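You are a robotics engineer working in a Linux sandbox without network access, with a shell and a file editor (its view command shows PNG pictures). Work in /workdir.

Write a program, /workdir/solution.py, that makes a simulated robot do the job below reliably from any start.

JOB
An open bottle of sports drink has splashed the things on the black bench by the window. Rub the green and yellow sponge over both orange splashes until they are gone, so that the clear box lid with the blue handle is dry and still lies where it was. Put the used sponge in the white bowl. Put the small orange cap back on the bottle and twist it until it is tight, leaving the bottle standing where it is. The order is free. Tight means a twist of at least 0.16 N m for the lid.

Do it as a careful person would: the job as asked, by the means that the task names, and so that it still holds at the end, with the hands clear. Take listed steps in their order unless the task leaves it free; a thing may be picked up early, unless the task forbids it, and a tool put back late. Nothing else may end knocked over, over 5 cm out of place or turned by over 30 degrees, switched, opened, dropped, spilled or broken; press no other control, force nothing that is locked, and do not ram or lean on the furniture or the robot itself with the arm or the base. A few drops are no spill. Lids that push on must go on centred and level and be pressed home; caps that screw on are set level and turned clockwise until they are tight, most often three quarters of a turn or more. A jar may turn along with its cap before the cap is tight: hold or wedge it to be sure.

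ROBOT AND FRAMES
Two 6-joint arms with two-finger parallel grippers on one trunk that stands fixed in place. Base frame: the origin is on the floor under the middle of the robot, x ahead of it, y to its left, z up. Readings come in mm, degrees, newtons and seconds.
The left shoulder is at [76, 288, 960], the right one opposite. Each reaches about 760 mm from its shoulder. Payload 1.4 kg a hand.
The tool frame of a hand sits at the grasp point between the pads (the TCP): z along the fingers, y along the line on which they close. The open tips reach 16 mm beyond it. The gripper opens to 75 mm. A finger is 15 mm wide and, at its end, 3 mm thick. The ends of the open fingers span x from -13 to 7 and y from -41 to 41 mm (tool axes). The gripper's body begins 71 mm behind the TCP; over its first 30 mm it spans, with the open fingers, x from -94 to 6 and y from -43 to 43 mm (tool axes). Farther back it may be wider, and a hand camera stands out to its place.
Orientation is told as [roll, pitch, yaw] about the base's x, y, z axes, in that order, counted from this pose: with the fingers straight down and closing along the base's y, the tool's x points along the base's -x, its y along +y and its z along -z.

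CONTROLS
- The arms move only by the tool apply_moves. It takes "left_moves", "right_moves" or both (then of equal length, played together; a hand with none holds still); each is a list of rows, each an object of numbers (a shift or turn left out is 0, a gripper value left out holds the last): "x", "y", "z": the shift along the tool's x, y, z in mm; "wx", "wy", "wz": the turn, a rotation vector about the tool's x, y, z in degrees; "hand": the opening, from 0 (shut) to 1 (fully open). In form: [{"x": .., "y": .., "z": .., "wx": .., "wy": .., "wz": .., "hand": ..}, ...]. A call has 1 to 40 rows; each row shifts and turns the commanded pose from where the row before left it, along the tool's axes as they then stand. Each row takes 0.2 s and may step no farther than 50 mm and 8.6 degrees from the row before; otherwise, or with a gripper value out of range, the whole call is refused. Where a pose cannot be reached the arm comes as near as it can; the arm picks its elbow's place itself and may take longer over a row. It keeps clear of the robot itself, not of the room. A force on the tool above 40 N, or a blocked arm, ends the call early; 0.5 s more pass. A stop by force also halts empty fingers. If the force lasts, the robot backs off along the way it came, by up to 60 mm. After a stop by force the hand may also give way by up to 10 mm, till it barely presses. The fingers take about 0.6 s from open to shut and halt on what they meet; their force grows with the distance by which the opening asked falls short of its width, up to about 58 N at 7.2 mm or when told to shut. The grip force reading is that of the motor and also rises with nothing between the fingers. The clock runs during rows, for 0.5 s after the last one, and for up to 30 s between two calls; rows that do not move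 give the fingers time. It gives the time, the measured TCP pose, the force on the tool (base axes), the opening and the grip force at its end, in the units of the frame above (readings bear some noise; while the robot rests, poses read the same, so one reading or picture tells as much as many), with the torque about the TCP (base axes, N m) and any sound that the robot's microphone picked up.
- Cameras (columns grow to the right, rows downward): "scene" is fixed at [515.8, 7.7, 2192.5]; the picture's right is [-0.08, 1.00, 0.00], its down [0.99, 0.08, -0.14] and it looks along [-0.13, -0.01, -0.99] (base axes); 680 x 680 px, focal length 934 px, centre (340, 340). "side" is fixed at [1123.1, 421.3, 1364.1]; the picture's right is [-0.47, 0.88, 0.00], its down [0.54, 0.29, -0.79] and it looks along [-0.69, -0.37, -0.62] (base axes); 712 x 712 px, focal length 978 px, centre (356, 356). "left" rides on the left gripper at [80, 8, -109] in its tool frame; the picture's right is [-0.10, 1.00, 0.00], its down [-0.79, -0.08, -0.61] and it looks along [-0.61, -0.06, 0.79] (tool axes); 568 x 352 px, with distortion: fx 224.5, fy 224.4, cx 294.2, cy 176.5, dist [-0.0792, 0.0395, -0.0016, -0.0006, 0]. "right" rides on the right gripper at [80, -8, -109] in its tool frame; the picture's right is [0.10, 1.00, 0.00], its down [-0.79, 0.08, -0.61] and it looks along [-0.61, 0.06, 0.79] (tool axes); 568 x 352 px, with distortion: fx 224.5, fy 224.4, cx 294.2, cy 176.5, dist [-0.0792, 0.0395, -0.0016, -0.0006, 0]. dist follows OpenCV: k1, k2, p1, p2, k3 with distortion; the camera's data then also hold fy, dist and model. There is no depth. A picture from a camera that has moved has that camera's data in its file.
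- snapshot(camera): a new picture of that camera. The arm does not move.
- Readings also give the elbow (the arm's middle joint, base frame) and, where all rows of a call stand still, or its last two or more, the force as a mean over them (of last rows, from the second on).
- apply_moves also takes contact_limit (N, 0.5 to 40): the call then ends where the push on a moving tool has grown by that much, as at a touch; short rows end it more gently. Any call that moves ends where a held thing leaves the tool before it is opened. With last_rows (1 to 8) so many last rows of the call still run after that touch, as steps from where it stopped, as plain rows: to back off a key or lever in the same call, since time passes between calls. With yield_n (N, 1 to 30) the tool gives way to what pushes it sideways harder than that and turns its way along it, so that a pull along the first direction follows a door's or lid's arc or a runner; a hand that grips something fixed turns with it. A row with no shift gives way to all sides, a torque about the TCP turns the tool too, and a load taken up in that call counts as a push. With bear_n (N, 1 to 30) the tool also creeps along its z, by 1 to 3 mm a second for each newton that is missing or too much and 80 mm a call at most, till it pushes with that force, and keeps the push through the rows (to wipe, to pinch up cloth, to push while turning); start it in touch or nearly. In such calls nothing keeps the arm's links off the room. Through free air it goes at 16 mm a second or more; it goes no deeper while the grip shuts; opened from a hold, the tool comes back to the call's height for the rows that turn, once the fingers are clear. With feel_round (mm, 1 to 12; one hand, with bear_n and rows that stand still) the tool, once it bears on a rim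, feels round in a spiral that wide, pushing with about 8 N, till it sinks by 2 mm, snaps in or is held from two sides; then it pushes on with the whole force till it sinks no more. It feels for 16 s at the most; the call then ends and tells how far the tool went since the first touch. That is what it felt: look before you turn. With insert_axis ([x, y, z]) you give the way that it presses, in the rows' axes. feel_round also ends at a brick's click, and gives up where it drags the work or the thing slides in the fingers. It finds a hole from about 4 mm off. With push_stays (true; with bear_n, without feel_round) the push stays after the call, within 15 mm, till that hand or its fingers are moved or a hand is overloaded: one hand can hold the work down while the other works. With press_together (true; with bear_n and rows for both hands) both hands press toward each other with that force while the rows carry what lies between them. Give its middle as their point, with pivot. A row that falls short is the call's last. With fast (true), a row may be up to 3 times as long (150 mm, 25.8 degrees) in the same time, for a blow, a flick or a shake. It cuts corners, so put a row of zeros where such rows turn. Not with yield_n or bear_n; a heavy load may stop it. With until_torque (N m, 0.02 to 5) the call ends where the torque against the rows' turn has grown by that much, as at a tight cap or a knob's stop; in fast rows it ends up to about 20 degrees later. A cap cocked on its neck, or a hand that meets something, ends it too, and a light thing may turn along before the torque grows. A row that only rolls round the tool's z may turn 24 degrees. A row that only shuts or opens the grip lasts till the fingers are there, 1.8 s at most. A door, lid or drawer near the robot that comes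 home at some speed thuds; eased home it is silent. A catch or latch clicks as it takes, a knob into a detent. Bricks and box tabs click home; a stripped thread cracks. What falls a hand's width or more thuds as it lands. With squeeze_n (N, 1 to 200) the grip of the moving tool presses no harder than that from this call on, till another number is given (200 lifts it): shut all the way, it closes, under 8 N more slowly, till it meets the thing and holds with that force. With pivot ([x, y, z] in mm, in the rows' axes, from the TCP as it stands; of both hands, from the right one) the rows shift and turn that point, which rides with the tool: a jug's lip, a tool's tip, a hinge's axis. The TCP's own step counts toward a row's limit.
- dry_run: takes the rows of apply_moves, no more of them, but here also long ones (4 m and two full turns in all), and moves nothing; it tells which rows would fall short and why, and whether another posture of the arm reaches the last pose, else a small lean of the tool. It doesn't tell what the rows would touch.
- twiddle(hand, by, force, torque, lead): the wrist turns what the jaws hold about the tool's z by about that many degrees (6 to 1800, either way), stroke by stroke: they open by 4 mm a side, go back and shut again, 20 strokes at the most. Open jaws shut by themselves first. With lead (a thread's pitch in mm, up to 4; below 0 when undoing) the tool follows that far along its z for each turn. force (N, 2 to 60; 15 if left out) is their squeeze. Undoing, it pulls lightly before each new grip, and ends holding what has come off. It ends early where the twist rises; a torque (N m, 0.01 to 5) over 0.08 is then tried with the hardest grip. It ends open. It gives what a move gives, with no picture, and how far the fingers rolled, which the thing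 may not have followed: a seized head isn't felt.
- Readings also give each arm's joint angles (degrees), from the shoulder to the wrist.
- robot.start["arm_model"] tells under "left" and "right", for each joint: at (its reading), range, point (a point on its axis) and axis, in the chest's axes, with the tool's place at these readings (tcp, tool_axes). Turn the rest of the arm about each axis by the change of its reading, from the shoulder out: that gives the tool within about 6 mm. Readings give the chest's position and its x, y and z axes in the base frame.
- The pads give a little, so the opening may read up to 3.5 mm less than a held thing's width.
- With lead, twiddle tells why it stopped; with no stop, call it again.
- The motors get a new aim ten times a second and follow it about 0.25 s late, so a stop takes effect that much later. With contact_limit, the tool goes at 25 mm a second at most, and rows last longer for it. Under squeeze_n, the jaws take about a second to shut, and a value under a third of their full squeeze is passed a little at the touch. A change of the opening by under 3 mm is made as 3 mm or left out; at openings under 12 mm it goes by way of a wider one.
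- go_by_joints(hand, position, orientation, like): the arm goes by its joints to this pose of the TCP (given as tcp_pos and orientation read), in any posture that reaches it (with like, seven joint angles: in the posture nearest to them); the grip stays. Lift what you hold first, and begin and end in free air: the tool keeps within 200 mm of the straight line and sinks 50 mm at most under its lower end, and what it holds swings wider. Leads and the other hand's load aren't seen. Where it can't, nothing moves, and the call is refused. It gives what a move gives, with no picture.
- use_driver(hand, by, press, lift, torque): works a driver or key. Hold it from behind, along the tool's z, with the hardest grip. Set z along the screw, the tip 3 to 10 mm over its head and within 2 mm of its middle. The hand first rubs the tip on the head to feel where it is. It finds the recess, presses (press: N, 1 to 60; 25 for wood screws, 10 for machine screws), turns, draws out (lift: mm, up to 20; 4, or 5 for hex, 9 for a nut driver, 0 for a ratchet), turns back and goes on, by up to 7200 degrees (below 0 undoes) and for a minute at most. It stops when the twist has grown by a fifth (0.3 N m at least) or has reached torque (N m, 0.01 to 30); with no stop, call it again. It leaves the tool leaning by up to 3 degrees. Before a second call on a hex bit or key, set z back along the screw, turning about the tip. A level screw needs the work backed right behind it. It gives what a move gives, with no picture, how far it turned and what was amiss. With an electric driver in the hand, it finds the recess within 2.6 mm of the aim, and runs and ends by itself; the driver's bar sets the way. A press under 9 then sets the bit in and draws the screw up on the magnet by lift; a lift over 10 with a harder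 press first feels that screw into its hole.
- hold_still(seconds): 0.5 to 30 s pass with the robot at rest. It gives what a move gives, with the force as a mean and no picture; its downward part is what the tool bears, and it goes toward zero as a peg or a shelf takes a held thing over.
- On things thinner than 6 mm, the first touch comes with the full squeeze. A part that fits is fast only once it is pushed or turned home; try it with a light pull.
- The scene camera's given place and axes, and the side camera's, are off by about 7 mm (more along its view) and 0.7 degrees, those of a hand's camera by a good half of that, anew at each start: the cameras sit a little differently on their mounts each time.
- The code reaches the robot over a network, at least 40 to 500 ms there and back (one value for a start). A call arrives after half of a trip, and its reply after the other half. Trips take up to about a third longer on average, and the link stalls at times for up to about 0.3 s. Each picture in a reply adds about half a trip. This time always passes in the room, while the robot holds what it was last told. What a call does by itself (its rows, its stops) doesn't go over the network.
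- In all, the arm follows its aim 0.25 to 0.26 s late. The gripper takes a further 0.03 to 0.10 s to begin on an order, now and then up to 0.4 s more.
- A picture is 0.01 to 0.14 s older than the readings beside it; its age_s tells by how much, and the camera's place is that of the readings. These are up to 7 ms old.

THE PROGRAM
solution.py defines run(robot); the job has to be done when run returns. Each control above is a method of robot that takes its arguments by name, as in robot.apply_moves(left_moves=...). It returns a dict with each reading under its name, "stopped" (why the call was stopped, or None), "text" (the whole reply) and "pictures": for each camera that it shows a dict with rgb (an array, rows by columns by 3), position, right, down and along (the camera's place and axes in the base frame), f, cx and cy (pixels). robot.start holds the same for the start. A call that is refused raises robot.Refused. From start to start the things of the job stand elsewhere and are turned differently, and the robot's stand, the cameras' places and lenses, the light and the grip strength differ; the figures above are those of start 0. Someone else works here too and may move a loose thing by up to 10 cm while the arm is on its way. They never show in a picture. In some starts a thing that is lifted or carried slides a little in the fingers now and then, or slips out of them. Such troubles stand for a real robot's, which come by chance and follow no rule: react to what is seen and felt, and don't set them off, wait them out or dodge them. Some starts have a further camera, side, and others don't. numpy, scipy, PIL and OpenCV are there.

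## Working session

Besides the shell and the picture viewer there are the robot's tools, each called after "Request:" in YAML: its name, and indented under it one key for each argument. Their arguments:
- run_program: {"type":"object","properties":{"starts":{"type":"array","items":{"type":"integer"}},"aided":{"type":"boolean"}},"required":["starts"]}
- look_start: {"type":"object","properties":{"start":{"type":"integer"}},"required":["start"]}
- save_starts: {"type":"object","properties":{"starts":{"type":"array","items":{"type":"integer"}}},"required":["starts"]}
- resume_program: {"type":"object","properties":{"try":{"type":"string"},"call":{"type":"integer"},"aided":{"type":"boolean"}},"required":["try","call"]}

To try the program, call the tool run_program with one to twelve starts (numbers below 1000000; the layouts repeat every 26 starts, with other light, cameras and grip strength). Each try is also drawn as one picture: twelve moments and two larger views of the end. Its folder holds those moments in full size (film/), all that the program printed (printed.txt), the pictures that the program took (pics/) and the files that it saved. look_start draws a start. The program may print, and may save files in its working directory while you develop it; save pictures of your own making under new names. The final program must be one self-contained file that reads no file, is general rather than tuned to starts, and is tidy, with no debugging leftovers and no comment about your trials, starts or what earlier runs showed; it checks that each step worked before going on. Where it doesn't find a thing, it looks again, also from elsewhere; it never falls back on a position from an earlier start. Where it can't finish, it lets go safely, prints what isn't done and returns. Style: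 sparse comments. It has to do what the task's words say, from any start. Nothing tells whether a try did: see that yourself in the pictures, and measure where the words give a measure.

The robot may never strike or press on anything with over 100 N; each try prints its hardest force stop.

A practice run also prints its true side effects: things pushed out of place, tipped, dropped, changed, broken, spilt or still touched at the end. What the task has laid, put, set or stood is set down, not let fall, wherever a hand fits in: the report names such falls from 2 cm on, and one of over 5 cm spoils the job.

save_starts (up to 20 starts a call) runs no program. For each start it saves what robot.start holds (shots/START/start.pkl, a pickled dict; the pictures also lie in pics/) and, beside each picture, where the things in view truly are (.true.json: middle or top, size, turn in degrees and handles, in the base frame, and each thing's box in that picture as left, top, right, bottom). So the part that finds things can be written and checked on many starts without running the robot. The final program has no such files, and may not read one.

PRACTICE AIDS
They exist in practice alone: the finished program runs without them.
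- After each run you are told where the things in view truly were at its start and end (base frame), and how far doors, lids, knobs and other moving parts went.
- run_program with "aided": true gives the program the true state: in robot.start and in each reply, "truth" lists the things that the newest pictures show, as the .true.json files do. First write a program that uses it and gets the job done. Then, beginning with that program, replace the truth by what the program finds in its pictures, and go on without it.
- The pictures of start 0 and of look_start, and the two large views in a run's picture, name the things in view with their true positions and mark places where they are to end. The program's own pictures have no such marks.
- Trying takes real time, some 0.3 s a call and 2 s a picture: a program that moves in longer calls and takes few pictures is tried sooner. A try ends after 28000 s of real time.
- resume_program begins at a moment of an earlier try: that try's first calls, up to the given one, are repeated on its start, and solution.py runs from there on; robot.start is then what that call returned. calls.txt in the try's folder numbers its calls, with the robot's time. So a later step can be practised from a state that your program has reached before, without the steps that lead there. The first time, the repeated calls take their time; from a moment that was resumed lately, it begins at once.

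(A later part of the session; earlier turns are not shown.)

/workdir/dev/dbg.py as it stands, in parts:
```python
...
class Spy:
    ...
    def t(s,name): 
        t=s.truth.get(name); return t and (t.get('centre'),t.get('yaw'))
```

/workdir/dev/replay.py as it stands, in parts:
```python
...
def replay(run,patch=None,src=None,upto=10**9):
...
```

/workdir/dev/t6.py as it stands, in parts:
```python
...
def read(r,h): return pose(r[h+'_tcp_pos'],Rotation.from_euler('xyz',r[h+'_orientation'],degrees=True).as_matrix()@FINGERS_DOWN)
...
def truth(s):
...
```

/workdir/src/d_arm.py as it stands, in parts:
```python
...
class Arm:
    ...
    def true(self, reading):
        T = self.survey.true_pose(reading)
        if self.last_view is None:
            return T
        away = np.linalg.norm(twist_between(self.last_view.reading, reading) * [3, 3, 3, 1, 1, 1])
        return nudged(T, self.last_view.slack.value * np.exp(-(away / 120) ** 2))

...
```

```bash
cd /workdir && for s in 686357 686331; do echo ==== $s; awk '/^grasp [0-9]/{p=1} p' runs/043_start$s/log.txt | grep -v "^    pred\|^    cand" | cut -c1-220 | head -92; done
```

```text
==== 686357
grasp 33.357305809903984 -30 0
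#111  r 10  t185 [470.2 -246.8 776] [3.1 -2.2 -25] F [-3.6 -1.1 1.1] M [-0.05 -0.03 0.06] op 55.0 0.1  (480,-250,447,90,0) (406,-277,546,-30,0) 
#112  r 11  t188 [472.2 -245.6 563.1] [3.1 -2.3 -25.2] F [-4.2 0.3 3.4] M [0.01 0.02 0.07] op 55.0 0.1  (480,-250,447,90,0) (406,-277,546,-30,0) 
#113 snap right
#114  r 6  t190 [474.7 -245.9 492.2] [3.2 -2.2 -25.4] F [-5 0.4 2.5] M [-0.04 -0.05 -0.08] op 55.0 0.1  (480,-250,447,90,0) (406,-277,546,-30,0) 
#115 snap right
#116  r 2  t192 [472.7 -246.4 490.4] [3.5 -2.2 -25] F [6.4 1.4 -7.1] M [-0.01 0.03 -0.05] op 55.0 0.0  (480,-250,447,90,0) (406,-277,546,-30,0) 
#117  r 2  t193 [471.3 -247.6 490.1] [3.3 -2.1 -25.3] F [4 1.3 -4.4] M [0.02 0.04 0.01] op 55.0 0.1  (480,-250,447,90,0) (406,-277,546,-30,0) 
#118  r 9  t195 [472.6 -248 462.8] [3.6 -2.4 -25.4] F [-4.2 -0.3 5.2] M [-0.04 -0.04 -0.02] op 55.0 0.0  (480,-250,447,90,0) (406,-277,546,-30,0) 
#119  r 3  t196 [470.4 -247.6 457.7] [3 -2.5 -25.1] F [0.7 -0.5 0.8] M [0.04 -0.01 0.03] op 55.0 0.0  (480,-250,447,90,0) (406,-277,546,-30,0) 
   feel [-3.1 -0.1 -5. ]
#120  r 3  t198 [468.8 -249.1 454.1] [2.9 -1.8 -25.4] F [-5.1 -1.5 5.9] M [0 -0.03 0.01] op 55.0 0.1  (480,-250,447,90,0) (406,-277,546,-30,0) 
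   feel [-4.5 -1.5 -8.6]
#121  r 3  t199 [469.1 -247.6 454.2] [2.8 -1.6 -25.3] F [-5 -0.7 8.1] M [0 -0.1 0] op 55.0 0.0  (480,-250,447,90,0) (406,-277,546,-30,0) 
   feel [-4.  -0.  -8.5]
#122 snap right
  pick 0.88 [-0.  -0.   0.   3.7  0.8 -6.2]
#123  r 6  t201 [486.5 -245.4 460.6] [4.3 -3.7 -25.2] F [-2.3 -0.5 1.7] M [0 0.06 0.01] op 55.0 0.1  (480,-250,447,90,0) (406,-277,546,-30,0) 
#124  r 7  t203 [473.3 -246.5 454.4] [3.1 -2.1 -25.2] F [1.7 -0.8 -0.7] M [0.08 0.07 0.04] op 55.0 0.0  (480,-250,447,90,0) (406,-277,546,-30,0) 
#125  r 5  t204 [485.9 -247 461.5] [3.9 -3.4 -25.5] F [3.5 0.7 -2.9] M [-0.02 0.02 -0.02] op 55.0 0.1  (480,-250,447,90,0) (406,-277,546,-30,0) 
#126  r 7  t206 [477.7 -246.4 454.9] [3.6 -2.9 -25.4] F [1.5 0 1.5] M [-0.04 0 0.04] op 55.0 0.0  (480,-250,447,90,0) (406,-277,546,-30,0) 
#127  r 1 {'squeeze_n': 40.0} t208 [475.2 -245.8 455] [3 -2.3 -25.3] F [0.5 -1.2 0.3] M [0.03 0.02 0.03] op 30.8 37.7  (480,-251,448,90,0) (406,-277,546,-30,0) 
#128 snap right
  grip [-3.7 -0.2 -1.1] 30.8
#129  r 6  t210 [472.2 -246.4 472.1] [2.9 -1.7 -25.3] F [4.4 0.3 -5.2] M [-0.01 0.03 -0.02] op 30.8 37.7  (477,-251,464,90,1) (406,-277,546,-30,0) 
#130  r 14  t213 [470.3 -247.6 776.8] [2.7 -1.3 -25.4] F [1.2 0.9 -2.4] M [0.03 -0.02 -0.01] op 30.8 37.4  (475,-251,766,90,1) (406,-277,546,-30,0) 
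#131  r 10  t216 [401.4 -275 777.5] [1.2 -3.7 8.3] F [3.3 0.6 -1.4] M [-0.02 0.04 -0.02] op 30.8 37.5  (405,-276,769,124,1) (406,-277,546,-30,0) 
#132  r 6  t218 [403.3 -275 709.2] [1 -3.7 8.5] F [-1 -0.4 2.1] M [-0.01 0.01 -0.05] op 30.8 37.5  (407,-276,702,124,1) (406,-277,546,-30,0) 
#133 snap right
#134  r 12  t221 [403.1 -277.2 707.9] [-1.4 -3.8 50.9] F [5.4 0 -3.9] M [0.02 0.07 -0.04] op 30.8 37.1  (403,-278,700,166,1) (406,-277,546,-30,0) 
#135 snap right
#136  r 12  t224 [408.1 -276 708.1] [-3.3 -2.4 93] F [2.5 1 -1.8] M [0.01 0 -0.06] op 30.8 37.4  (404,-278,699,-152,0) (406,-277,546,-30,0) 
#137 snap right
#138  r 8  t226 [413.4 -276.8 681.5] [-3.2 -2.3 93.3] F [-2.7 0.8 1] M [-0.03 0.02 -0.05] op 30.8 37.5  (410,-277,673,-151,0) (406,-277,546,-30,0) 
#139 snap right
   sight 0.91 -0.9 22 [-0.3  0.1  0.1] [ 0.2 -3.2]
#140  r 8  t229 [410.9 -280.2 671.2] [-2.9 -2.2 93.1] F [-1.7 0.4 1.9] M [-0.01 0.03 -0.05] op 30.8 37.1  (407,-280,663,-151,0) (406,-277,546,-30,0) 
#141  r 3  t230 [411.4 -279 667.2] [-3.1 -2.4 93.1] F [-3.2 -1.7 4.1] M [-0.04 -0.03 0.09] op 30.8 38.2  (408,-280,660,-151,0) (406,-277,546,-30,0) 
   feel [-2.3 -0.3 -3.8]
#142  r 3  t231 [411.6 -278.8 666.9] [-3.1 -2.3 93.1] F [-3.2 -0.4 6] M [0.03 0.09 0.05] op 30.8 37.6  (408,-280,660,-151,0) (406,-277,546,-30,0) 
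   feel [-2.1 -0.2 -4.1]
SEAT 0 [ 1.8  0.  -4.1]
#143 snap right
   sight 0.91 0.0 13 [ 0.2  1.8 -2.4] [-0.1  0.8]
#144 go_by_joints r 0 {'hand': 'right', 'position': [411.6, -278.8, 666.9], 'orientation': [-3.1, -2.3, 93.1], 'like': [9.7, 49.8, 0.0, 115.6, 11.3, 88.1, -83.4]} t232 [411.8 -278.3 667.6] [-3 -2.2 93.2] F [-0.7 0.1 -0.5
#145  r 4  t233 [409 -276.5 663] [-2.6 -2.9 93.4] F [2.2 -0.4 23.9] M [0.09 0.42 -0.04] op 30.8 37.4  (408,-279,659,-151,0) (406,-277,547,-30,0) 
#146  r 2  t234 [409.5 -276.4 662.6] [-2.6 -2.9 93.4] F [0 -1.2 27] M [0.13 0.42 0.01] op 30.8 37.6  (408,-279,659,-151,0) (406,-277,546,-30,0) 
#147  r 2  t235 [409.4 -277.1 662.5] [-2.6 -2.9 93.3] F [-0.1 -0.1 27.7] M [0.14 0.5 -0.03] op 30.8 37.1  (408,-279,659,-151,0) (406,-277,546,-30,0) 
#148  r 2  t236 [407.8 -278.4 661.5] [-1.7 -3 86.2] F [-0.9 -0.9 28.8] M [0.25 0.39 0.11] op 30.8 38.1  (407,-280,659,-158,1) (406,-277,547,-30,0) 
#149  r 2  t237 [406.8 -280.1 660.9] [-1.1 -3.1 79.2] F [0 0.8 28.8] M [0.25 0.43 0.08] op 30.8 37.8  (406,-280,659,-165,3) (406,-277,546,-30,0) 
#150  r 2  t238 [404.4 -281.5 659.2] [-0.3 -3 72.3] F [1.5 0.9 28.3] M [0.23 0.39 0.1] op 30.8 37.9  (405,-281,658,-171,8) (406,-277,546,-31,0) 
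#151  r 2  t239 [404.1 -281 657.3] [0 -3.3 64.9] F [-1.1 0.5 29] M [0 0.07 0.05] op 30.8 37.6  (405,-280,656,-178,15) (406,-277,546,-31,0) 
#152  r 2  t240 [404.1 -280.9 656.9] [0.1 -3.1 57.9] F [-0.4 0.9 28.4] M [-0.22 0.25 0.09] op 30.8 37.3  (405,-280,656,175,15) (406,-277,547,-31,0) 
#153  r 2  t241 [404.1 -280.8 656.7] [0.1 -2.5 50.9] F [-1.1 0.5 29.1] M [-0.25 0.18 0.18] op 30.8 37.4  (406,-279,655,168,14) (406,-277,547,-31,0) 
#154  r 2  t242 [402.9 -280.5 656.3] [0.2 -1.8 44.1] F [-0.5 2.2 29.5] M [-0.23 0.31 0.14] op 30.8 37.3  (406,-279,655,161,13) (406,-277,547,-31,0) 
#155  r 2  t244 [402.6 -280.1 655.9] [-0.1 -1.3 37.4] F [0.7 1.8 31.9] M [-0.3 0.34 0.17] op 30.8 37.4  (406,-279,655,155,13) (406,-277,547,-31,0) 
TORQUES -0.01 0.07 [0.11, 0.08, 0.1, 0.05, 0.09, 0.18, 0.14, 0.17]
#156  r 2  t244 [402.6 -280.1 658.9] [-0.2 -1.1 37.3] F [0.7 0.9 13.9] M [-0.18 0.19 -0.05] op 30.8 37.5  (405,-280,655,154,13) (406,-278,547,-31,0) 
#157  r 2  t246 [403.3 -280.2 660.1] [-0.2 -1.1 37.4] F [1 0.9 7.3] M [-0.14 0.05 0.01] op 30.8 37.2  (406,-279,655,154,13) (406,-278,547,-31,0) 
#158  r 2  t246 [403.4 -279.7 660.9] [-0.2 -1.1 37.4] F [-2.5 -0.1 4] M [-0.1 0.04 -0.03] op 30.8 37.3  (406,-279,655,154,13) (406,-277,547,-31,0) 
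#159  r 2  t248 [402.8 -279.4 661.8] [0 -1 37.4] F [-2.4 0.4 1.5] M [-0.04 -0.02 0] op 30.8 36.9  (406,-278,655,154,13) (406,-277,547,-31,0) 
#160  r 1  t248 [403 -279.2 662] [0 -1 37.4] F [-1.4 -0.2 0] M [-0.03 0 0] op 47.7 0.0  (406,-277,653,156,0) (406,-277,546,-31,0) 
#161  r 7  t250 [400.7 -279.7 687.3] [0.3 -0.5 37.4] F [1.8 0.3 -2.3] M [0 0 -0.04] op 47.7 0.0  (406,-277,653,156,0) (406,-277,546,-31,0) 
STROKE 56 0.0
#162  r 32  t258 [410.3 -280.6 695.5] [-4.7 -18.8 94.1] F [-4.7 0.7 3] M [0.03 -0.03 -0.1] op 47.7 0.1  (406,-277,653,156,0) (406,-277,546,-31,0) 
#163  r 5  t259 [412.9 -280.6 688.6] [-5.3 -18.6 94.4] F [-1.7 -0.5 1.8] M [0.02 -0.01 0.04] op 47.7 0.0  (406,-277,653,156,0) (406,-277,546,-31,0) 
#164 snap right
recentre 0.83 [-0.4  0. ] 0.59
#165  r 7  t261 [410.5 -280.8 669.4] [-5 -18.8 94.2] F [-2.5 -0.1 2] M [-0.05 0.06 0.02] op 47.7 0.0  (406,-277,653,156,0) (406,-277,546,-31,0) 
#166 snap right
recentre 0.6 [ 0.3 -0.5] 0.49
#167  r 1 {'squeeze_n': 40.0} t263 [410.6 -280.4 668.9] [-5 -18.7 94.4] F [-1.5 1.2 2.2] M [0 0 0] op 30.6 36.2  (406,-277,653,157,0) (406,-277,546,-31,0) 
#168  r 4  t264 [408.1 -281.4 664.6] [-4.5 -18.4 94.2] F [0 0.3 24.9] M [0.05 0.42 0] op 30.6 37.0  (406,-277,653,157,0) (406,-277,546,-31,0) 
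#169  r 2  t265 [407.6 -281.8 663.7] [-4.3 -18.4 94.1] F [0.1 -0.3 27.2] M [0.07 0.33 -0.09] op 30.6 37.0  (406,-277,653,156,0) (406,-277,546,-31,0) 
#170  r 2  t266 [407.6 -281.9 663.7] [-4.2 -18.4 94.1] F [0.4 -0.1 27.2] M [0.12 0.36 -0.05] op 30.6 36.5  (406,-277,653,156,0) (406,-277,546,-31,0) 
#171  r 2  t267 [405.4 -281.9 663.7] [-3.7 -18.7 86.3] F [2.3 0.7 24.5] M [0.12 0.32 0.07] op 30.6 37.3  (406,-277,653,149,0) (406,-277,546,-32,0) 
#172  r 2  t268 [404 -281.4 663.8] [-3.3 -19.1 78.5] F [0.3 -0.3 24.1] M [0.14 0.26 0.08] op 30.6 36.9  (406,-277,653,141,0) (406,-277,546,-32,0) 
#173  r 2  t269 [403 -281.7 663.9] [-2.9 -19.3 71] F [1.2 -0.7 23.4] M [0.08 0.13 0.03] op 30.6 36.5  (406,-277,653,133,0) (406,-277,546,-32,0) 
#174  r 2  t270 [401.6 -281.6 663.9] [-2.5 -19.6 63.4] F [3.1 0.7 23.5] M [0.08 0.17 0.09] op 30.6 36.5  (406,-277,653,126,0) (406,-277,546,-32,0) 
#175  r 2  t271 [400.2 -282.4 664] [-2 -19.8 55.8] F [1.8 -0.6 23.6] M [-0.08 0.1 0.04] op 30.6 36.8  (406,-277,653,119,0) (406,-277,546,-32,0) 
#176  r 2  t272 [399.2 -282.2 663.8] [-1.5 -19.8 48.6] F [0.7 -0.4 22.6] M [0.02 -0.02 0.06] op 30.6 36.8  (406,-277,652,112,0) (406,-277,546,-32,0) 
#177  r 2  t273 [398 -281.5 663.7] [-0.9 -20 41] F [0.5 -0.1 23.8] M [-0.06 0.03 0.08] op 30.6 36.9  (406,-277,652,105,0) (406,-277,546,-32,0) 
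#178  r 2  t274 [396.4 -281 663.7] [-0.3 -19.9 33.3] F [1.7 0.4 23.6] M [0 0.03 0.13] op 30.6 36.7  (406,-277,652,97,0) (406,-277,546,-32,0) 
#179  r 2  t276 [395.3 -279.5 663.6] [0.1 -20 25.7] F [0.3 0 23.5] M [0.04 0.07 0.06] op 30.6 36.7  (406,-277,652,90,0) (406,-277,546,-32,0) 
#180  r 2  t276 [394.3 -278.3 663.4] [0.5 -20.1 17.6] F [1.4 -0.7 24.3] M [0.02 0.2 0.08] op 30.6 36.6  (406,-277,652,82,0) (406,-277,546,-32,0) 
#181  r 2  t277 [393.2 -277.3 663] [1 -20.2 10] F [1.5 -0.5 24.8] M [-0.07 0.1 0.07] op 30.6 36.6  (406,-277,652,75,0) (406,-277,546,-32,0) 
#182  r 2  t278 [392.7 -276.1 662.9] [1.2 -20.1 2.1] F [0.8 -0.7 24.6] M [-0.01 -0.01 0.11] op 30.6 36.8  (406,-277,652,67,0) (406,-277,546,-32,0) 
#183  r 2  t279 [393.6 -274.8 663.1] [1.7 -19.8 -5.8] F [-0.3 -1.4 26.7] M [0.04 -0.17 0.17] op 30.6 36.8  (406,-277,652,59,0) (406,-277,546,-32,0) 
#184  r 2  t280 [392.9 -273.9 662.7] [2.2 -19.3 -13.7] F [-0.1 -0.4 25.7] M [-0.12 -0.1 0.03] op 30.6 36.3  (406,-277,652,51,0) (406,-277,546,-32,0) 
#185  r 2  t281 [392.7 -272 662] [2.4 -18.8 -21.7] F [-1 -0.8 27.8] M [-0.05 -0.04 0.11] op 30.6 36.7  (407,-277,652,44,0) (406,-277,546,-32,0) 
#186  r 2  t282 [393.1 -271 661.8] [2.7 -18.3 -29.6] F [-0.7 -1.2 27.7] M [-0.23 -0.11 0.11] op 30.6 36.7  (406,-277,652,36,0) (406,-277,546,-32,0) 
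#187  r 2  t283 [392.6 -270.6 660.4] [2.6 -17.6 -37.3] F [-1.5 0.1 29.4] M [-0.23 -0.25 0.1] op 30.6 36.9  (406,-277,652,28,0) (406,-277,546,-32,0) 
==== 686331
grasp 28.739742583811715 -40 0
#112  r 12  t184 [470.1 -245.5 777.6] [3.1 -1.8 -35.1] F [-5.4 -0.5 0.3] M [0.06 -0.03 0.07] op 55.0 0.0  (480,-250,447,90,0) (406,-277,546,-30,0) 
#113  r 11  t187 [472.2 -245.9 562.3] [3.2 -1.9 -35.4] F [-4.1 -0.5 4] M [0.01 0.04 0] op 55.0 0.2  (480,-250,447,90,0) (406,-277,546,-30,0) 
#114 snap right
#115  r 6  t189 [474.4 -247.2 492.4] [3.3 -1.8 -35.4] F [-7.1 0.3 6.7] M [0.02 -0.02 0.01] op 55.0 0.1  (480,-250,447,90,0) (406,-277,546,-30,0) 
#116 snap right
#117  r 2  t190 [472.8 -247.3 490.1] [3.3 -1.8 -35.4] F [0.9 0.9 0.4] M [-0.05 0.02 -0.05] op 55.0 0.0  (480,-250,447,90,0) (406,-277,546,-30,0) 
#118  r 9  t193 [474.1 -247 462.7] [3.7 -2 -35.4] F [0.9 0.5 0.8] M [-0.04 0.03 -0.01] op 55.0 0.1  (480,-250,447,90,0) (406,-277,546,-30,0) 
#119  r 3  t194 [472.4 -247.7 458.8] [3.7 -2 -35.5] F [-1.2 0.7 4] M [-0.04 0.06 -0.02] op 55.0 0.1  (480,-250,447,90,0) (406,-277,546,-30,0) 
   feel [-1.  -0.8 -4.2]
#120  r 3  t195 [472.4 -246.9 455.1] [3.8 -2.1 -35.2] F [-0.7 -0.3 3.2] M [-0.06 -0.02 -0.01] op 55.0 0.0  (480,-250,447,90,0) (406,-277,546,-30,0) 
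   feel [-0.9 -0.1 -8. ]
#121  r 3  t196 [472.8 -246.4 454.6] [3.4 -1.7 -35.2] F [-2.3 -0.3 6.6] M [-0.04 -0.03 0.06] op 54.9 0.2  (480,-250,447,90,0) (406,-277,546,-30,0) 
   feel [-0.2  0.4 -8.5]
#122  r 3  t197 [472.7 -247.8 454.2] [3.5 -1.8 -35.3] F [0.3 1.3 5.3] M [-0.14 0.12 0.06] op 55.0 0.0  (480,-250,447,90,0) (406,-277,546,-30,0) 
   feel [-0.4 -0.9 -8.9]
#123 snap right
  pick 0.88 [-0.  -0.  -0.   3.5 -1.4 -6.7]
#124  r 5  t199 [476.6 -249.1 457.2] [3.5 -1.8 -35.3] F [-1.2 0.1 2] M [-0.01 0.02 -0.05] op 55.0 0.0  (480,-250,447,90,0) (406,-277,546,-30,0) 
#125  r 2  t200 [476.6 -248.2 455.9] [3.5 -1.8 -35.2] F [-4.4 -0.2 3.6] M [0.03 -0.02 0.02] op 55.0 0.1  (480,-250,447,90,0) (406,-277,546,-30,0) 
#126  r 1 {'squeeze_n': 40.0} t202 [476.6 -248 455.1] [3.6 -1.9 -35.4] F [0.9 -0.3 1.1] M [0.02 0.05 0.01] op 30.4 36.8  (479,-251,447,91,0) (406,-277,546,-30,0) 
#127 snap right
  grip [-1.  -0.2 -0.7] 30.4
#128  r 6  t204 [474.6 -248.3 472.7] [3.4 -1.8 -35.3] F [3 0.3 -4.8] M [0.04 0.03 0.04] op 30.4 36.4  (477,-251,464,90,0) (406,-277,546,-30,0) 
#129  r 14  t207 [471.5 -248.3 776.9] [2.9 -1.3 -35.2] F [0.2 -1.7 -2.7] M [0.07 -0.02 0.04] op 30.4 37.3  (474,-251,766,91,1) (406,-277,546,-30,0) 
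#130  r 12  t210 [403.8 -275 778.5] [1.4 -3.8 8.9] F [4.6 0.7 -1.9] M [-0.03 0.02 -0.03] op 30.4 36.7  (405,-277,769,135,0) (406,-277,546,-30,0) 
#131  r 6  t212 [404.7 -275.3 711] [1.4 -4 9.2] F [-0.9 0.6 1.6] M [0 0 0] op 30.4 36.8  (406,-276,703,135,0) (406,-277,546,-30,0) 
#132 snap right
#133  r 12  t215 [405.6 -276 708] [-1.3 -3.5 51.4] F [1.9 -0.4 -2] M [0.06 0 -0.02] op 30.4 36.6  (404,-279,700,177,1) (406,-277,546,-30,0) 
#134 snap right
#135  r 12  t218 [408.7 -272.3 707.4] [-2.6 -2.3 93.9] F [2.8 -0.5 -2.4] M [-0.03 0.02 -0.04] op 30.4 37.4  (405,-277,698,-141,1) (406,-277,546,-30,0) 
#136 snap right
#137  r 8  t221 [413.8 -273.3 681.6] [-2.8 -2.2 94.1] F [-2.7 0.1 3.1] M [0 0.03 -0.02] op 30.4 36.6  (410,-277,674,-140,1) (406,-277,546,-30,0) 
#138 snap right
   sight 0.96 -0.5 23 [-0.2  0.1  0.1] [ 0.3 -3.1]
#139  r 8  t223 [414.2 -276.8 672.4] [-2.8 -2.2 93.9] F [-3.2 0.4 2.7] M [-0.01 -0.01 -0.06] op 30.4 37.3  (411,-280,665,-140,1) (406,-277,546,-30,0) 
#140  r 3  t224 [409.8 -275.5 667.1] [-2.2 -2.3 93.8] F [0 -0.2 3.3] M [0.02 0.03 0.03] op 30.4 36.3  (407,-280,660,-140,1) (406,-277,546,-30,0) 
   feel [-4.  -0.1 -4.4]
#141  r 3  t225 [411.7 -275.2 666.9] [-2.4 -2.2 94] F [-3.6 -0.7 6.7] M [0.07 0.02 -0.01] op 30.4 36.8  (408,-280,660,-140,1) (407,-277,547,-30,0) 
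   feel [-2.1  0.1 -4.7]
SEAT 0 [ 1.7  0.3 -4.7]
#142 snap right
   sight 0.83 1.8 11 [-0.3  1.6 -1.8] [1.5 1.2]
#143 go_by_joints r 0 {'hand': 'right', 'position': [411.7, -275.2, 666.9], 'orientation': [-2.4, -2.2, 94.0], 'like': [10.3, 50.0, 0.0, 114.9, 12.5, 88.1, -83.6]} t226 [411 -275.4 667.9] [-2.2 -2.1 93.9] F [-0.1 -0.7 0.
#144  r 4  t228 [409 -273.4 663] [-2 -3.1 93.9] F [0.3 -0.4 24.7] M [0.18 0.33 -0.04] op 30.4 37.2  (408,-279,659,-141,1) (406,-276,547,-30,0) 
#145  r 2  t229 [409.1 -273.8 662.3] [-2 -3.1 93.9] F [-0.8 0.2 26.4] M [0.02 0.38 -0.03] op 30.4 36.9  (408,-280,659,-141,1) (406,-277,546,-30,0) 
#146  r 2  t230 [409.2 -273.8 662.1] [-1.8 -3.1 93.8] F [-0.6 -1.1 27.6] M [0.07 0.34 -0.04] op 30.4 37.0  (408,-280,659,-141,2) (406,-277,546,-30,0) 
#147  r 2  t231 [408.2 -275.9 660.9] [-0.9 -3.1 86.7] F [0.4 0 29.2] M [0.15 0.43 0.15] op 30.4 37.4  (407,-280,659,-147,3) (406,-277,546,-30,0) 
#148  r 2  t232 [407.9 -277.5 659.6] [-0.4 -3.2 80.2] F [-0.7 -0.5 28.4] M [0.02 0.37 0.15] op 30.4 37.0  (406,-280,658,-153,7) (406,-277,546,-30,0) 
#149  r 2  t232 [406.7 -277.6 656.8] [0.4 -3.5 72.7] F [-1.5 0.3 28.5] M [-0.11 0.18 0.08] op 30.4 37.6  (406,-280,655,-161,15) (406,-277,546,-31,0) 
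#150  r 2  t233 [407.8 -278.2 656] [0.2 -3.2 65.8] F [-1.7 1.2 28.7] M [-0.27 0.05 0.11] op 30.4 37.4  (407,-280,655,-168,14) (406,-277,547,-31,0) 
#151  r 2  t234 [407.2 -278.2 655.6] [0.1 -2.4 58.9] F [-1.5 1.3 29.5] M [-0.34 0.24 0.09] op 30.4 37.1  (407,-280,655,-174,13) (406,-278,547,-31,0) 
#152  r 2  t235 [406.8 -277.1 653.4] [0.2 -2.1 51.3] F [-1.1 1.1 28] M [-0.38 0.12 0.1] op 30.4 37.3  (407,-278,653,179,1) (407,-278,547,-31,0) 
#153  r 2  t236 [406.3 -276.1 652.8] [0.3 -1.8 43.9] F [-2 1.1 30.6] M [-0.19 0.15 0.05] op 30.4 36.5  (407,-277,653,171,0) (407,-277,546,-31,0) 
#154  r 2  t237 [406.2 -275.8 652.6] [0.7 -1.5 36.2] F [-1.3 -0.5 30.6] M [0 0.1 0.07] op 30.4 36.9  (407,-277,653,164,0) (407,-277,546,-31,0) 
#155  r 2  t238 [406 -276.3 652.5] [1 -1.1 28.6] F [1.3 0.3 29.4] M [0.02 0.22 0.14] op 30.4 36.8  (407,-277,653,156,0) (407,-277,546,-31,0) 
#156  r 2  t239 [405.8 -276 652.3] [1.2 -0.7 21.1] F [-2.6 -0.3 30.5] M [0.13 0.05 0.13] op 30.4 37.1  (407,-277,653,148,0) (407,-277,546,-31,0) 
#157  r 2  t240 [405.6 -276.8 652.2] [1.5 -0.1 13.8] F [-1.9 -0.1 30.7] M [0.01 -0.09 0.12] op 30.4 37.0  (407,-277,652,141,0) (407,-277,546,-31,0) 
#158  r 2  t241 [405.8 -277.4 652.7] [1.7 0.3 6.5] F [-1.8 0.1 28.2] M [-0.04 -0.11 0.09] op 30.4 36.8  (407,-277,652,133,0) (407,-277,547,-32,0) 
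#159  r 2  t242 [404.8 -277.7 653] [1.8 0.3 -0.7] F [-0.2 1 27.9] M [0 0.19 0.11] op 30.4 37.0  (407,-277,652,126,0) (407,-277,546,-32,0) 
#160  r 2  t243 [404.5 -278.1 653.2] [2.1 0.4 -8.2] F [2.4 0.4 27.1] M [-0.09 0.28 0.11] op 30.4 36.8  (407,-277,652,119,0) (407,-277,546,-32,0) 
#161  r 2  t244 [404.2 -278.1 653.6] [2.4 0.5 -15.9] F [1.1 1 26.3] M [-0.01 0.33 0.09] op 30.4 36.5  (407,-277,652,111,0) (407,-277,546,-32,0) 
#162  r 2  t245 [403.9 -277.9 653.8] [2.6 0.6 -23.4] F [2.4 -0.3 26.7] M [0.07 0.28 0.09] op 30.4 36.7  (406,-277,652,104,0) (407,-277,546,-32,0) 
#163  r 2  t246 [403.7 -277.8 654.1] [2.7 0.8 -31] F [2.6 -0.3 25.2] M [0.07 0.32 0.16] op 30.4 36.9  (407,-277,652,96,0) (407,-277,546,-32,0) 
#164  r 2  t247 [403.5 -278.1 653.8] [2.7 1.1 -38.1] F [1.9 -0.3 26.6] M [0.01 0.22 0.12] op 30.4 37.0  (407,-277,652,89,0) (407,-277,546,-32,0) 
#165  r 2  t248 [403.4 -278 654.1] [2.7 1.1 -45.3] F [2.1 1.2 25.4] M [0.09 0.22 0.13] op 30.4 37.0  (407,-277,652,82,0) (407,-277,546,-32,0) 
#166  r 2  t249 [403.3 -277.8 654.3] [2.8 1.5 -52.6] F [2 0.4 25.3] M [-0.01 0.17 0.14] op 30.4 36.4  (407,-277,652,74,0) (407,-277,546,-32,0) 
#167  r 2  t250 [403.5 -277.4 654.7] [2.7 1.8 -59.8] F [2.5 0.1 25.8] M [0.13 0.13 0.11] op 30.4 36.8  (407,-277,652,67,0) (407,-277,546,-32,0) 
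#168  r 2  t251 [403.6 -277 655] [2.6 2 -67.3] F [1.9 0.3 25.2] M [0.06 0.08 0.11] op 30.4 36.7  (407,-277,652,60,0) (407,-277,546,-32,0) 
TORQUES -0.04 0.04 [0.15, 0.15, 0.08, 0.11, 0.09, 0.1, 0.05, 0.07, 0.14, 0.13, 0.12, 0.09, 0.11, 0.11, 0.09, 0.09, 0.16, 0.12, 0.13, 0.14, 0.11, 0.11]
#169  r 2  t252 [404.6 -275.7 657.1] [2.9 2.2 -67] F [-1.4 -0.2 14.9] M [-0.07 -0.12 0.03] op 30.4 36.6  (408,-277,652,60,1) (407,-277,547,-32,0) 
#170  r 2  t253 [405.2 -275.6 658.6] [3.1 2.3 -66.9] F [1.6 0.1 6.4] M [-0.09 -0.09 0.02] op 30.4 37.0  (408,-277,652,60,0) (407,-277,547,-32,0) 
#171  r 2  t254 [404.9 -274.8 659.5] [3.1 2.4 -66.7] F [-1.5 -0.5 2.8] M [0.03 -0.04 -0.03] op 30.4 36.9  (408,-277,652,59,0) (407,-277,547,-32,0) 
#172  r 2  t255 [405.3 -274.4 660.1] [3.2 2.6 -66.7] F [1 0.2 0.4] M [0.01 -0.06 -0.05] op 30.4 37.2  (408,-277,652,59,0) (407,-277,547,-32,0) 
#173  r 1  t256 [405.1 -274.6 660.2] [3.2 2.7 -66.7] F [-0.2 -0.2 0.6] M [0.01 0.03 -0.04] op 48.4 0.2  (407,-277,652,59,0) (407,-277,546,-32,0) 
#174  r 7  t258 [403.9 -273.1 684.6] [2.9 2.7 -66.6] F [4.8 -1.1 -4.6] M [0.01 0.04 0.05] op 48.4 0.0  (407,-277,652,59,0) (407,-277,546,-32,0) 
STROKE 161 0.0
#175  r 32  t265 [411.8 -280.1 696.1] [-5 -18.4 95.1] F [-3.6 0.6 1.1] M [-0.05 -0.04 -0.07] op 48.4 0.1  (407,-277,652,59,0) (407,-277,546,-32,0) 
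#176  r 5  t266 [415.4 -279.5 688.3] [-5.4 -18.4 95.2] F [0.4 0.4 0.9] M [-0.02 0.03 -0.01] op 48.4 0.1  (407,-277,652,59,0) (407,-277,546,-32,0) 
#177 snap right
recentre 0.85 [-1. -1.] 0.56
#178  r 7  t269 [411.8 -280.8 668.2] [-5.1 -18.4 95.1] F [-0.9 1.1 1.3] M [0.02 0.05 -0.05] op 48.4 0.0  (407,-277,652,59,0) (407,-277,546,-32,0) 
#179 snap right
recentre 0.71 [ 0.2 -1.1] 0.47
#180  r 1 {'squeeze_n': 40.0} t270 [411 -280.8 667.4] [-4.8 -18.5 95] F [-1.9 0.3 1.3] M [-0.07 0 0] op 30.4 36.7  (406,-277,652,59,0) (406,-277,547,-32,0) 
#181  r 4  t271 [407.7 -282.2 662.8] [-4.3 -18.2 94.8] F [0.8 1.3 24.2] M [0.07 0.4 -0.12] op 30.4 36.5  (406,-277,652,60,0) (406,-277,546,-32,0) 
#182  r 2  t272 [407.6 -281.8 662.4] [-4.3 -18.2 94.7] F [-0.3 0.4 28.4] M [0.06 0.35 -0.03] op 30.4 36.4  (406,-277,652,60,0) (407,-277,546,-32,0) 
#183  r 2  t273 [408.1 -281.7 662.5] [-4.4 -18.2 94.7] F [-0.3 0.9 28] M [0.02 0.39 -0.02] op 30.4 36.4  (406,-277,652,60,0) (407,-277,546,-32,0) 
#184  r 2  t274 [405.9 -281.6 662.5] [-3.7 -18.6 87] F [1.6 -0.9 25.2] M [0.09 0.32 0.11] op 30.4 36.3  (406,-277,651,52,0) (407,-277,546,-32,0) 
#185  r 2  t275 [404.4 -282 662.6] [-3.4 -19 79.2] F [2.3 -0.5 24.8] M [0.08 0.29 0.04] op 30.4 36.3  (406,-277,651,44,0) (407,-277,546,-32,0) 
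#186  r 2  t276 [403.1 -282.4 662.7] [-3.2 -19.4 71.5] F [2.8 -1.1 25] M [0.12 0.33 0.07] op 30.4 36.2  (406,-277,651,37,0) (406,-277,546,-32,0) 
#187  r 2  t277 [401.9 -281.9 662.6] [-2.7 -19.7 64] F [-0.2 -0.3 24.2] M [0.12 0.15 0.09] op 30.4 35.8  (407,-277,651,29,0) (407,-277,546,-32,0) 
```

```bash
cd /workdir && python - <<'E'
import glob,re
for d in sorted(glob.glob('runs/03[679]_*')+glob.glob('runs/04[013]_*')):
    L=open(d+'/log.txt').read().split('\n'); last=None; out=[]
    for i,l in enumerate(L):
        m=re.findall(r'\(([-\d.,]+)\)',l) if l.startswith('#') else None
        if m and len(m)==2: last=[[float(x) for x in t.split(',')] for t in m]
        if l.startswith('SEAT'):
            s=next((x for x in L[i:i+4] if 'sight' in x),'').split()
            c,b=last
            out.append(f"{l[5:]:22s} true({c[0]-b[0]:.0f},{c[1]-b[1]:.0f},{c[2]-660:.0f},t{c[4] if len(c)>4 else 0:.0f}) ring{s[3] if s else '--'}")
    print(d[5:].ljust(16),' | '.join(out))
E
sed -n 1,4p src/g_cap.py; sed -n 66,152p src/g_cap.py
```

```text
036_start273     0 False [ 2.9 -1.1 -0. ] true(3,-1,-1,t1) ring-- | 1 True [-0.2  0.6 -6.5] true(0,0,-7,t0) ring--
036_start274     0 False [ 4.  -0.4  0. ] true(4,0,-1,t0) ring-- | 1 True [-0.1  1.1 -6.5] true(0,0,-7,t0) ring--
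036_start275     0 True [ 0.2  0.1 -6.5] true(2,-1,-7,t1) ring--
036_start277     0 False [ 4.6 -1.9 -0. ] true(5,0,0,t1) ring-- | 1 True [-0.3  0.2 -6.5] true(0,0,-7,t0) ring--
036_start279     0 False [ 4. -0. -0.]  true(4,0,-1,t0) ring-- | 1 True [-0.1  0.7 -6.5] true(0,0,-7,t0) ring--
036_start281     0 True [ 0.1  0.1 -6.5] true(1,0,-7,t1) ring--
036_start282     0 False [ 1.4 -0.3 -0. ] true(2,0,0,t1) ring-- | 1 True [-0.1  0.2 -6.5] true(0,1,-7,t0) ring--
036_start283     0 False [ 2.5 -0.7  0. ] true(3,-1,-1,t0) ring-- | 1 True [-0.4  1.3 -6.5] true(-2,0,-7,t1) ring--
037_start284     0 [ 3.6  0.5 -0.7]     true(4,0,-1,t0) ring22 | 1 [-3.7  0.1 -5.7]     true(0,0,-7,t0) ring17
037_start285     0 [ 0.4  0.4 -7.3]     true(1,0,-7,t1) ring15
037_start286     0 [ 1.1 -0.3 -1.3]     true(1,-1,-1,t1) ring22 | 1 [-3.9 -0.9 -5.8]     true(-1,0,-7,t1) ring19
037_start292     0 [ 3.3 -0.6 -0.1]     true(4,-1,-1,t0) ring22 | 1 [-2.8 -1.  -6.1]     true(0,0,-7,t0) ring18
037_start298     0 [ 2.7  0.4 -1.6]     true(3,-1,0,t0) ring22 | 1 [-4.3 -0.5 -6. ]     true(-1,0,-7,t0) ring17
037_start302     0 [ 2.7  0.  -0.7]     true(2,-1,-1,t0) ring21 | 1 [-3.7 -0.1 -6.6]     true(0,0,-7,t0) ring17
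037_start304     0 [ 4.1 -0.3  0.4]     true(5,0,0,t2) ring23 | 1 [-3.4  0.1 -6.4]     true(0,1,-7,t0) ring19
037_start306     0 [ 2.4  0.3 -0.2]     true(2,-1,1,t7) ring23 | 1 [ 1.4  0.2 -0.1]     true(2,-1,1,t6) ring23 | 2 [ 0.4  1.6 -0.3]     true(1,-1,1,t6) ring22 | 3 [-3.1  0.1 -6.5]     true(0,0,-6,t6) ring19
039_start1042    0 [ 1.9 -0.5 -2.3]     true(3,-2,-1,t1) ring19 | 1 [-3.8 -0.6 -5.6]     true(0,0,-7,t0) ring17
039_start1124    0 [ 3.5 -0.8  0.3]     true(3,0,-1,t0) ring22 | 1 [-2.  -0.7 -6.3]     true(0,0,-7,t0) ring18
039_start1206    0 [ 2.2  0.5 -1.9]     true(2,1,-1,t1) ring21 | 1 [-3.5  0.4 -6.2]     true(0,0,-7,t0) ring18
039_start1329    0 [ 1.8 -0.8 -0.2]     true(2,0,-1,t0) ring20 | 1 [-0.   0.6  0.4]     true(7,-1,-1,t0) ring19 | 2 [ 0.5 -0.5 -0.4]     true(10,-1,0,t1) ring18 | 3 [-1.7  1.4 -5.2]     true(1,0,-7,t1) ring16
039_start1370    0 [2.5 0.  0.7]        true(2,0,0,t2) ring24 | 1 [-3.8 -0.9 -6.7]     true(0,0,-7,t0) ring18
039_start1411    0 [ 3.1  0.4 -2.1]     true(3,0,-1,t1) ring20 | 1 [-1.9 -0.4 -6. ]     true(1,1,-7,t0) ring16
039_start1452    0 [ 3.6  0.  -0.1]     true(4,1,0,t1) ring23 | 1 [-6.  -0.8 -6.1]     true(-1,0,-7,t1) ring19
039_start1493    0 [4.8 0.2 1.2]        true(5,1,-1,t0) ring20 | 1 [-2.6  1.  -6.2]     true(0,0,-7,t0) ring17
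040_start2083    0 [ 2.7 -0.3 -1.2]     true(3,-1,0,t2) ring20 | 1 [-9.7  0.5 -6.4]     true(1,0,-7,t1) ring17
040_start2126    0 [ 1.2 -0.3 -3. ]     true(2,-2,0,t1) ring19 | 1 [-5.9 -0.3 -5.5]     true(-1,1,-7,t1) ring16
040_start2141    0 [ 0.8  0.7 -4.4]     true(1,-2,0,t0) ring15
040_start2163    0 [ 2.6  0.9 -3.4]     true(3,-3,-1,t2) ring20 | 1 [-3.3 -1.2 -5.5]     true(-1,0,-7,t0) ring18
040_start2188    0 [1.1 0.4 0.1]        true(1,0,-1,t0) ring24 | 1 [-1.6 -0.3 -5.7]     true(0,0,-7,t0) ring19
040_start2218    0 [ 2.9  0.  -2.2]     true(3,-3,-1,t1) ring21 | 1 [-3.5 -0.8 -6. ]     true(1,-1,-7,t0) ring18
040_start2255    0 [ 2.4 -1.3  0.6]     true(2,0,-1,t1) ring23 | 1 [-2.1 -0.5 -5.6]     true(0,0,-7,t0) ring19
040_start2263    0 [ 4.4  0.5 -1.9]     true(4,0,-1,t0) ring20 | 1 [-2.9 -0.2 -6. ]     true(0,0,-7,t0) ring18
040_start2300    0 [ 3.6  0.1 -0.1]     true(3,-1,0,t1) ring22 | 1 [-4.  -0.9 -6.4]     true(0,0,-7,t0) ring17
040_start2316    0 [ 3.9  0.9 -1. ]     true(4,1,-1,t1) ring22 | 1 [-2.5  0.4 -5.7]     true(0,0,-7,t0) ring17
041_start3120    0 [ 3.1 -0.4 -0.4]     true(3,0,-1,t0) ring22 | 1 [-3.6 -1.1 -6. ]     true(0,0,-7,t0) ring19
041_start3152    0 [ 3.4 -0.2  0.7]     true(4,1,0,t1) ring21 | 1 [-6.8  0.4 -5.6]     true(-3,0,-7,t2) ring19
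041_start3179    0 [ 3.6 -0.5 -1.7]     true(5,0,-1,t0) ring19 | 1 [-1.7  0.4 -5.9]     true(0,1,-7,t1) ring18
041_start3208    0 [ 3.6 -0.4 -1.5]     true(4,0,-1,t1) ring21 | 1 [-5.1 -1.2 -5.5]     true(0,-1,-7,t0) ring19
041_start3235    0 [ 3.3 -1.5 -0.4]     true(4,-3,0,t3) ring19 | 1 [-1.   0.6 -5.6]     true(-1,2,-7,t1) ring18
041_start3265    0 [ 2.7  0.1 -0.6]     true(3,1,0,t1) ring22 | 1 [-4.5  0.8 -6.4]     true(0,0,-7,t0) ring16
041_start3292    0 [ 4.7  0.6 -0.9]     true(5,-1,-1,t0) ring22 | 1 [-3.4  0.6 -6.1]     true(0,0,-7,t0) ring17
041_start3323    0 [1.4 1.  0.6]        true(1,2,0,t1) ring23 | 1 [-4.8  0.9 -6. ]     true(-1,0,-7,t1) ring17
041_start3351    0 [ 2.3  0.7 -0.8]     true(2,0,-1,t0) ring22 | 1 [-4.8 -0.2 -5.7]     true(0,0,-7,t1) ring19
041_start3378    0 [ 1.   0.4 -5.8]     true(2,0,-7,t1) ring18
043_start686305  0 [ 3.3  0.9 -2.8]     true(4,-1,0,t4) ring15 | 1 [-3.   1.2 -7.2]     true(0,0,-7,t1) ring0
043_start686331  0 [ 1.7  0.3 -4.7]     true(1,-3,0,t1) ring11
043_start686357  0 [ 1.8  0.  -4.1]     true(2,-3,0,t0) ring13
SEAT_DEPTH, HOOK_TIP = 6.5, 11.0
PRESS, TIGHT, WRIST_DRAG, TORQUE_NOISE = 30.0, 0.16, 0.08, 0.05
WRIST_ABOVE_CAP = 17.0
CAPPED = [("orange", turned((16, RING_HEIGHT - 1), (CAP_RADIUS, 215.3), (CAP_RADIUS - 1.2, 216.5)), 48)]
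    def turn_range(self):
        turns = [turn for turn in range(-120, 121, 5) if self.arm.reaches(self.aim([0, 0, 0], turn), roll=108)]
        if len(turns) < 12:
            raise Trouble("the bottle is out of reach")
        return min(turns), max(turns)

    def sight(self, height=None):
        """Find the held cap and the bottle's ring in one picture; height is the cap's, where a touch tells it."""
        self.hand.check_hold()
        view = self.hand.picture(1, hide_held=False)
        eye, expected = view.T[:3, 3], view.tool @ self.hand.grip
        cap = match(view, PARTS["cap"], expected, flat(3))
        askew = match(view, PARTS["cap"], expected, np.array([8, 8, 0, 3, 3, 0.0]))
        pivot = twist_between(expected, askew.T)[:3] @ view.tool[:3, 1]
        if cap.quality < 0.6 and askew.quality > 0.8 and abs(pivot) > 11:
            raise Trouble("the cap has turned in the fingers")
        ray = unit(cap.T[:3, 3] - eye)
        away = (expected[:3, 3] - eye) @ ray if height is None else (self.neck[2, 3] + height - eye[2]) / ray[2]
        view.hide(apply(cap.T, PARTS["cap"][0][1]), 1)
        guesses = [self.neck[:3, 3], eye + away * ray]
        ring = max((match(view, PARTS["bottle"], pose([x, y, BENCH]), flat(4))
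                    for x, y, _ in guesses), key=lambda sight: sight.good)
        P('   sight', round(cap.quality, 2), round(pivot, 1), ring.good, np.round(eye + away * ray - expected[:3, 3], 1), np.round((ring.T - self.neck)[:2, 3], 1))
        if max(cap.quality, askew.quality - 0.2) < 0.5 or ring.good < 10:
            return False
        self.hand.grip[:3, 3] = apply(inverse(view.tool), eye + away * ray)
        self.neck[:2, 3] = ring.T[:2, 3]
        return True

    def bear(self, outward, push, tip=0.0):
        """Lean on what is under the cap and return the height reached."""
        T = self.aim([outward, 0, self.offset[2] - 1], tip=tip)
        self.arm.follow([self.arm.as_read(T)] * 3, force=-push * UP, point=self.hand.grip[:3, 3])
        P('   bear', np.round(self.offset, 1))
        return self.offset[2]

    def find_neck(self, turns):
        for turn in turns:
            self.turn = turn
            if np.linalg.norm(self.offset[:2]) > 30:
                self.arm.travel(self.aim([0, 0, 35]))
            else:
                self.arm.move(self.aim([0, 0, 35]))
            self.hand.confirm("bottle")
            self.set_neck(self.hand.where("bottle"))

    def touch_rim(self):
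        self.arm.move(self.aim([4, 0, 10]), step=6)
        self.sight()
        self.arm.move(self.aim([4, 0, 1]), step=2)
        self.arm.feel_down(self.aim([4, 0, 0]), point=self.hand.grip[:3, 3])

    def hook(self):
        """Bring the tipped cap in aslant, so that its low side catches the neck, and lay it level."""
        self.arm.move(self.aim(self.offset * [1, 1, 0] + 9 * UP), step=2)
        start = [9, 0, 9.5]
        self.arm.move(self.aim(start, tip=HOOK_TIP), step=3)
        self.sight()
        for _ in range(4):
            if abs(self.offset[1]) < 0.5:
                break
            self.arm.move(self.aim(start, tip=HOOK_TIP), step=3)
        P('   start', np.round(self.offset, 1))
        self.arm.follow([self.arm.as_read(self.aim([d, 0, d + 0.5], tip=HOOK_TIP)) for d in np.arange(8, -4.1, -1)])
        P('   hooked', np.round(self.offset, 1))
        for outward, push, share in ((-2, 2.5, 1), (-1.5, 2.5, 0.6), (-1, 3, 0.3), (0, 3, 0), (0, 5, 0)):
            self.bear(outward, push, HOOK_TIP * share)

    def seated(self):
        """Whether the cap has sunk over the neck; either way its place in the hand is measured anew."""
        sunk = self.offset[2] < -4
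        seen = self.sight(-SEAT_DEPTH if sunk else 0.0)
        return sunk and (not seen or np.linalg.norm(self.offset[:2]) < 3)

    def seat(self):
        self.set_neck(self.hand.where("bottle"))
        last = min(self.turn_range()[1] - 5, 85)
        self.find_neck([0, last / 2, last])
        self.touch_rim()
        for _ in range(5):
            P('SEAT', _, np.round(self.offset, 1))
            if self.seated():
                self.hand.held, self.on_neck, self.total, self.tightness = None, True, 0.0, 0.0
                return
            self.hook()
        raise Trouble("the cap does not go over the neck")
```

```bash
cd /workdir && for d in runs/04[013]_* runs/039_*; do echo "${d:5} $(grep '^recentre' $d/log.txt | awk '{print $2}' | tr '\n' ' ')"; done; cat runs/042_start686305/pics/200_right.json; cat dev/t34.py | head -30
```

```text
040_start2083 1.0 0.81 0.71 0.52 0.92 
040_start2126 0.77 0.6 0.46 0.42 0.52 
040_start2141 0.69 0.67 0.44 0.56 0.48 0.52 0.44 
040_start2163 1.0 0.9 0.83 0.79 0.9 
040_start2188 0.96 0.9 0.88 0.75 0.92 
040_start2218 1.0 0.9 0.94 0.77 0.94 
040_start2255 0.81 0.81 0.94 0.9 0.98 
040_start2263 0.94 0.73 0.6 0.4 0.75 
040_start2300 0.98 0.77 0.94 0.83 1.0 
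040_start2316 0.88 0.71 0.77 0.67 0.88 
041_start3120 0.92 0.77 0.77 0.79 0.9 
041_start3152 0.98 0.79 0.98 0.9 0.98 
041_start3179 0.9 0.77 0.79 0.75 0.9 
041_start3208 0.98 0.81 0.98 0.79 0.92 
041_start3235 0.9 0.77 0.94 0.92 1.0 
041_start3265 0.85 0.85 0.83 0.71 0.92 
041_start3292 0.96 0.92 0.98 0.9 0.98 
041_start3323 0.98 0.73 0.81 0.58 0.67 
041_start3351 0.96 0.77 0.92 0.75 0.92 
041_start3378 0.9 0.75 1.0 0.96 0.98 
043_start686305 0.77 0.78 0.5 0.46 0.54 
043_start686331 0.85 0.71 0.5 0.46 0.44 
043_start686357 0.83 0.6 0.88 0.75 0.6 0.6 0.52 
039_start1042 1.0 0.77 0.9 0.79 0.85 0.77 1.0 
039_start1124 0.98 0.81 0.88 0.84 0.92 
039_start1206 0.9 0.77 0.85 0.65 0.85 
039_start1329 0.98 0.79 0.83 0.6 0.94 
039_start1370 1.0 0.75 0.85 0.77 0.98 
039_start1411 0.96 0.83 0.73 0.73 0.88 
039_start1452 0.94 0.81 1.0 0.9 0.98 
039_start1493 0.75 0.69 0.96 0.83 1.0 
{"position": [416.9, -392.4, 765.0], "right": [-0.9832, -0.1483, -0.1066], "down": [-0.1706, 0.5384, 0.8252], "along": [-0.065, 0.8295, -0.5546], "f": 224.5, "cx": 294.2, "cy": 176.5, "fy": 224.4, "dist": [-0.0792, 0.0395, -0.0016, -0.0006, 0], "model": "radial", "age_s": 0.017}import re,glob,sys,collections
import numpy as np
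B=collections.defaultdict(list); AIR=[]
for d in sorted(sum([glob.glob(f'/workdir/runs/{r}_*') for r in sys.argv[1:]],[])):
    L=open(d+'/log.txt').read().split('\n'); ii=[k for k,l in enumerate(L) if l.startswith('SEAT')]
    if not ii: continue
    rows=[]
    for l in L[ii[-1]:]:
        m=re.findall(r'\(([-\d.,]+)\)',l); v=re.findall(r'\[([-\d. e]+)\]',l)
        if l.startswith('#') and len(m)>=2 and len(v)>=4 and '{' not in l:
            a,b=[[float(x) for x in s.split(',')] for s in m[:2]]
            if len(a)>3 and len(b)>3: rows.append((a[3]-b[3],b[3],float(v[1].split()[2]),float(v[2].split()[2]),float(v[3].split()[2])))
    R=np.array(rows); r=-np.degrees(np.unwrap(np.radians(R[:,0]))); r-=r[0]
    turning=np.r_[False,np.diff(R[:,2])<-3]&(R[:,3]>15)
    base=np.mean(R[turning&(r>170)&(r<235),4]) if (turning&(r>170)&(r<235)).any() else None
    if base is None: continue
    for a,t in zip(r[turning],R[turning,4]): B[int(a//3*3) if a>225 else int(a//45*45)].append((t-base,t))
for a in sorted(B): v=np.array(B[a]); print(a,len(v),'over drag %.3f sd %.3f  raw %.3f'%(v[:,0].mean(),v[:,0].std(),v[:,1].mean()))
```

```bash
cd /workdir && nproc && cat > dev/t35.py <<'E'
import sys,pickle,os,glob
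sys.path.insert(0,'/workdir/dev')
from multiprocessing import Pool
def one(run):
    from replay import replay
    out=[]
    def patch(g):
        g['P']=lambda *a:None
        C=g['Capper']; old=C.find_cap
        def new(s):
            neck=s.neck.copy()
            try: return old(s)
            finally:
                v=s.arm.last_view; t=s.hand.robot.truth.get('lid',{})
                out.append(dict(run=run,rgb=v.rgb.astype('uint8'),T=v.T,K=v.K,dist=v.dist,f=v.f,clear=v.clear,neck=neck,after=s.neck.copy(),total=s.total,truth=t,tool=v.tool))
        C.find_cap=new
    try: replay(run,patch)
    except BaseException as e: print(run,repr(e))
    return out
if __name__=='__main__':
    runs=[os.path.basename(d) for r in sys.argv[2:] for d in sorted(glob.glob(f'/workdir/runs/{r}_*'))]
    with Pool(3) as p: res=p.map(one,runs,1)
    pickle.dump(sum(res,[]),open('/workdir/dev/'+sys.argv[1],'wb')); print([len(r) for r in res])
E
cd dev && time OMP_NUM_THREADS=1 OPENBLAS_NUM_THREADS=1 python t35.py caps.pkl 039 040 041 043 2>&1 | grep -v "^The \|^Not done\|^Interr" | tail
```

```text
2
[7, 5, 5, 5, 5, 5, 5, 5, 5, 5, 7, 5, 5, 5, 5, 5, 5, 5, 5, 5, 5, 5, 5, 5, 5, 5, 5, 5, 5, 5, 7]
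real	2m49.956s
user	5m22.595s
sys	0m12.105s
```

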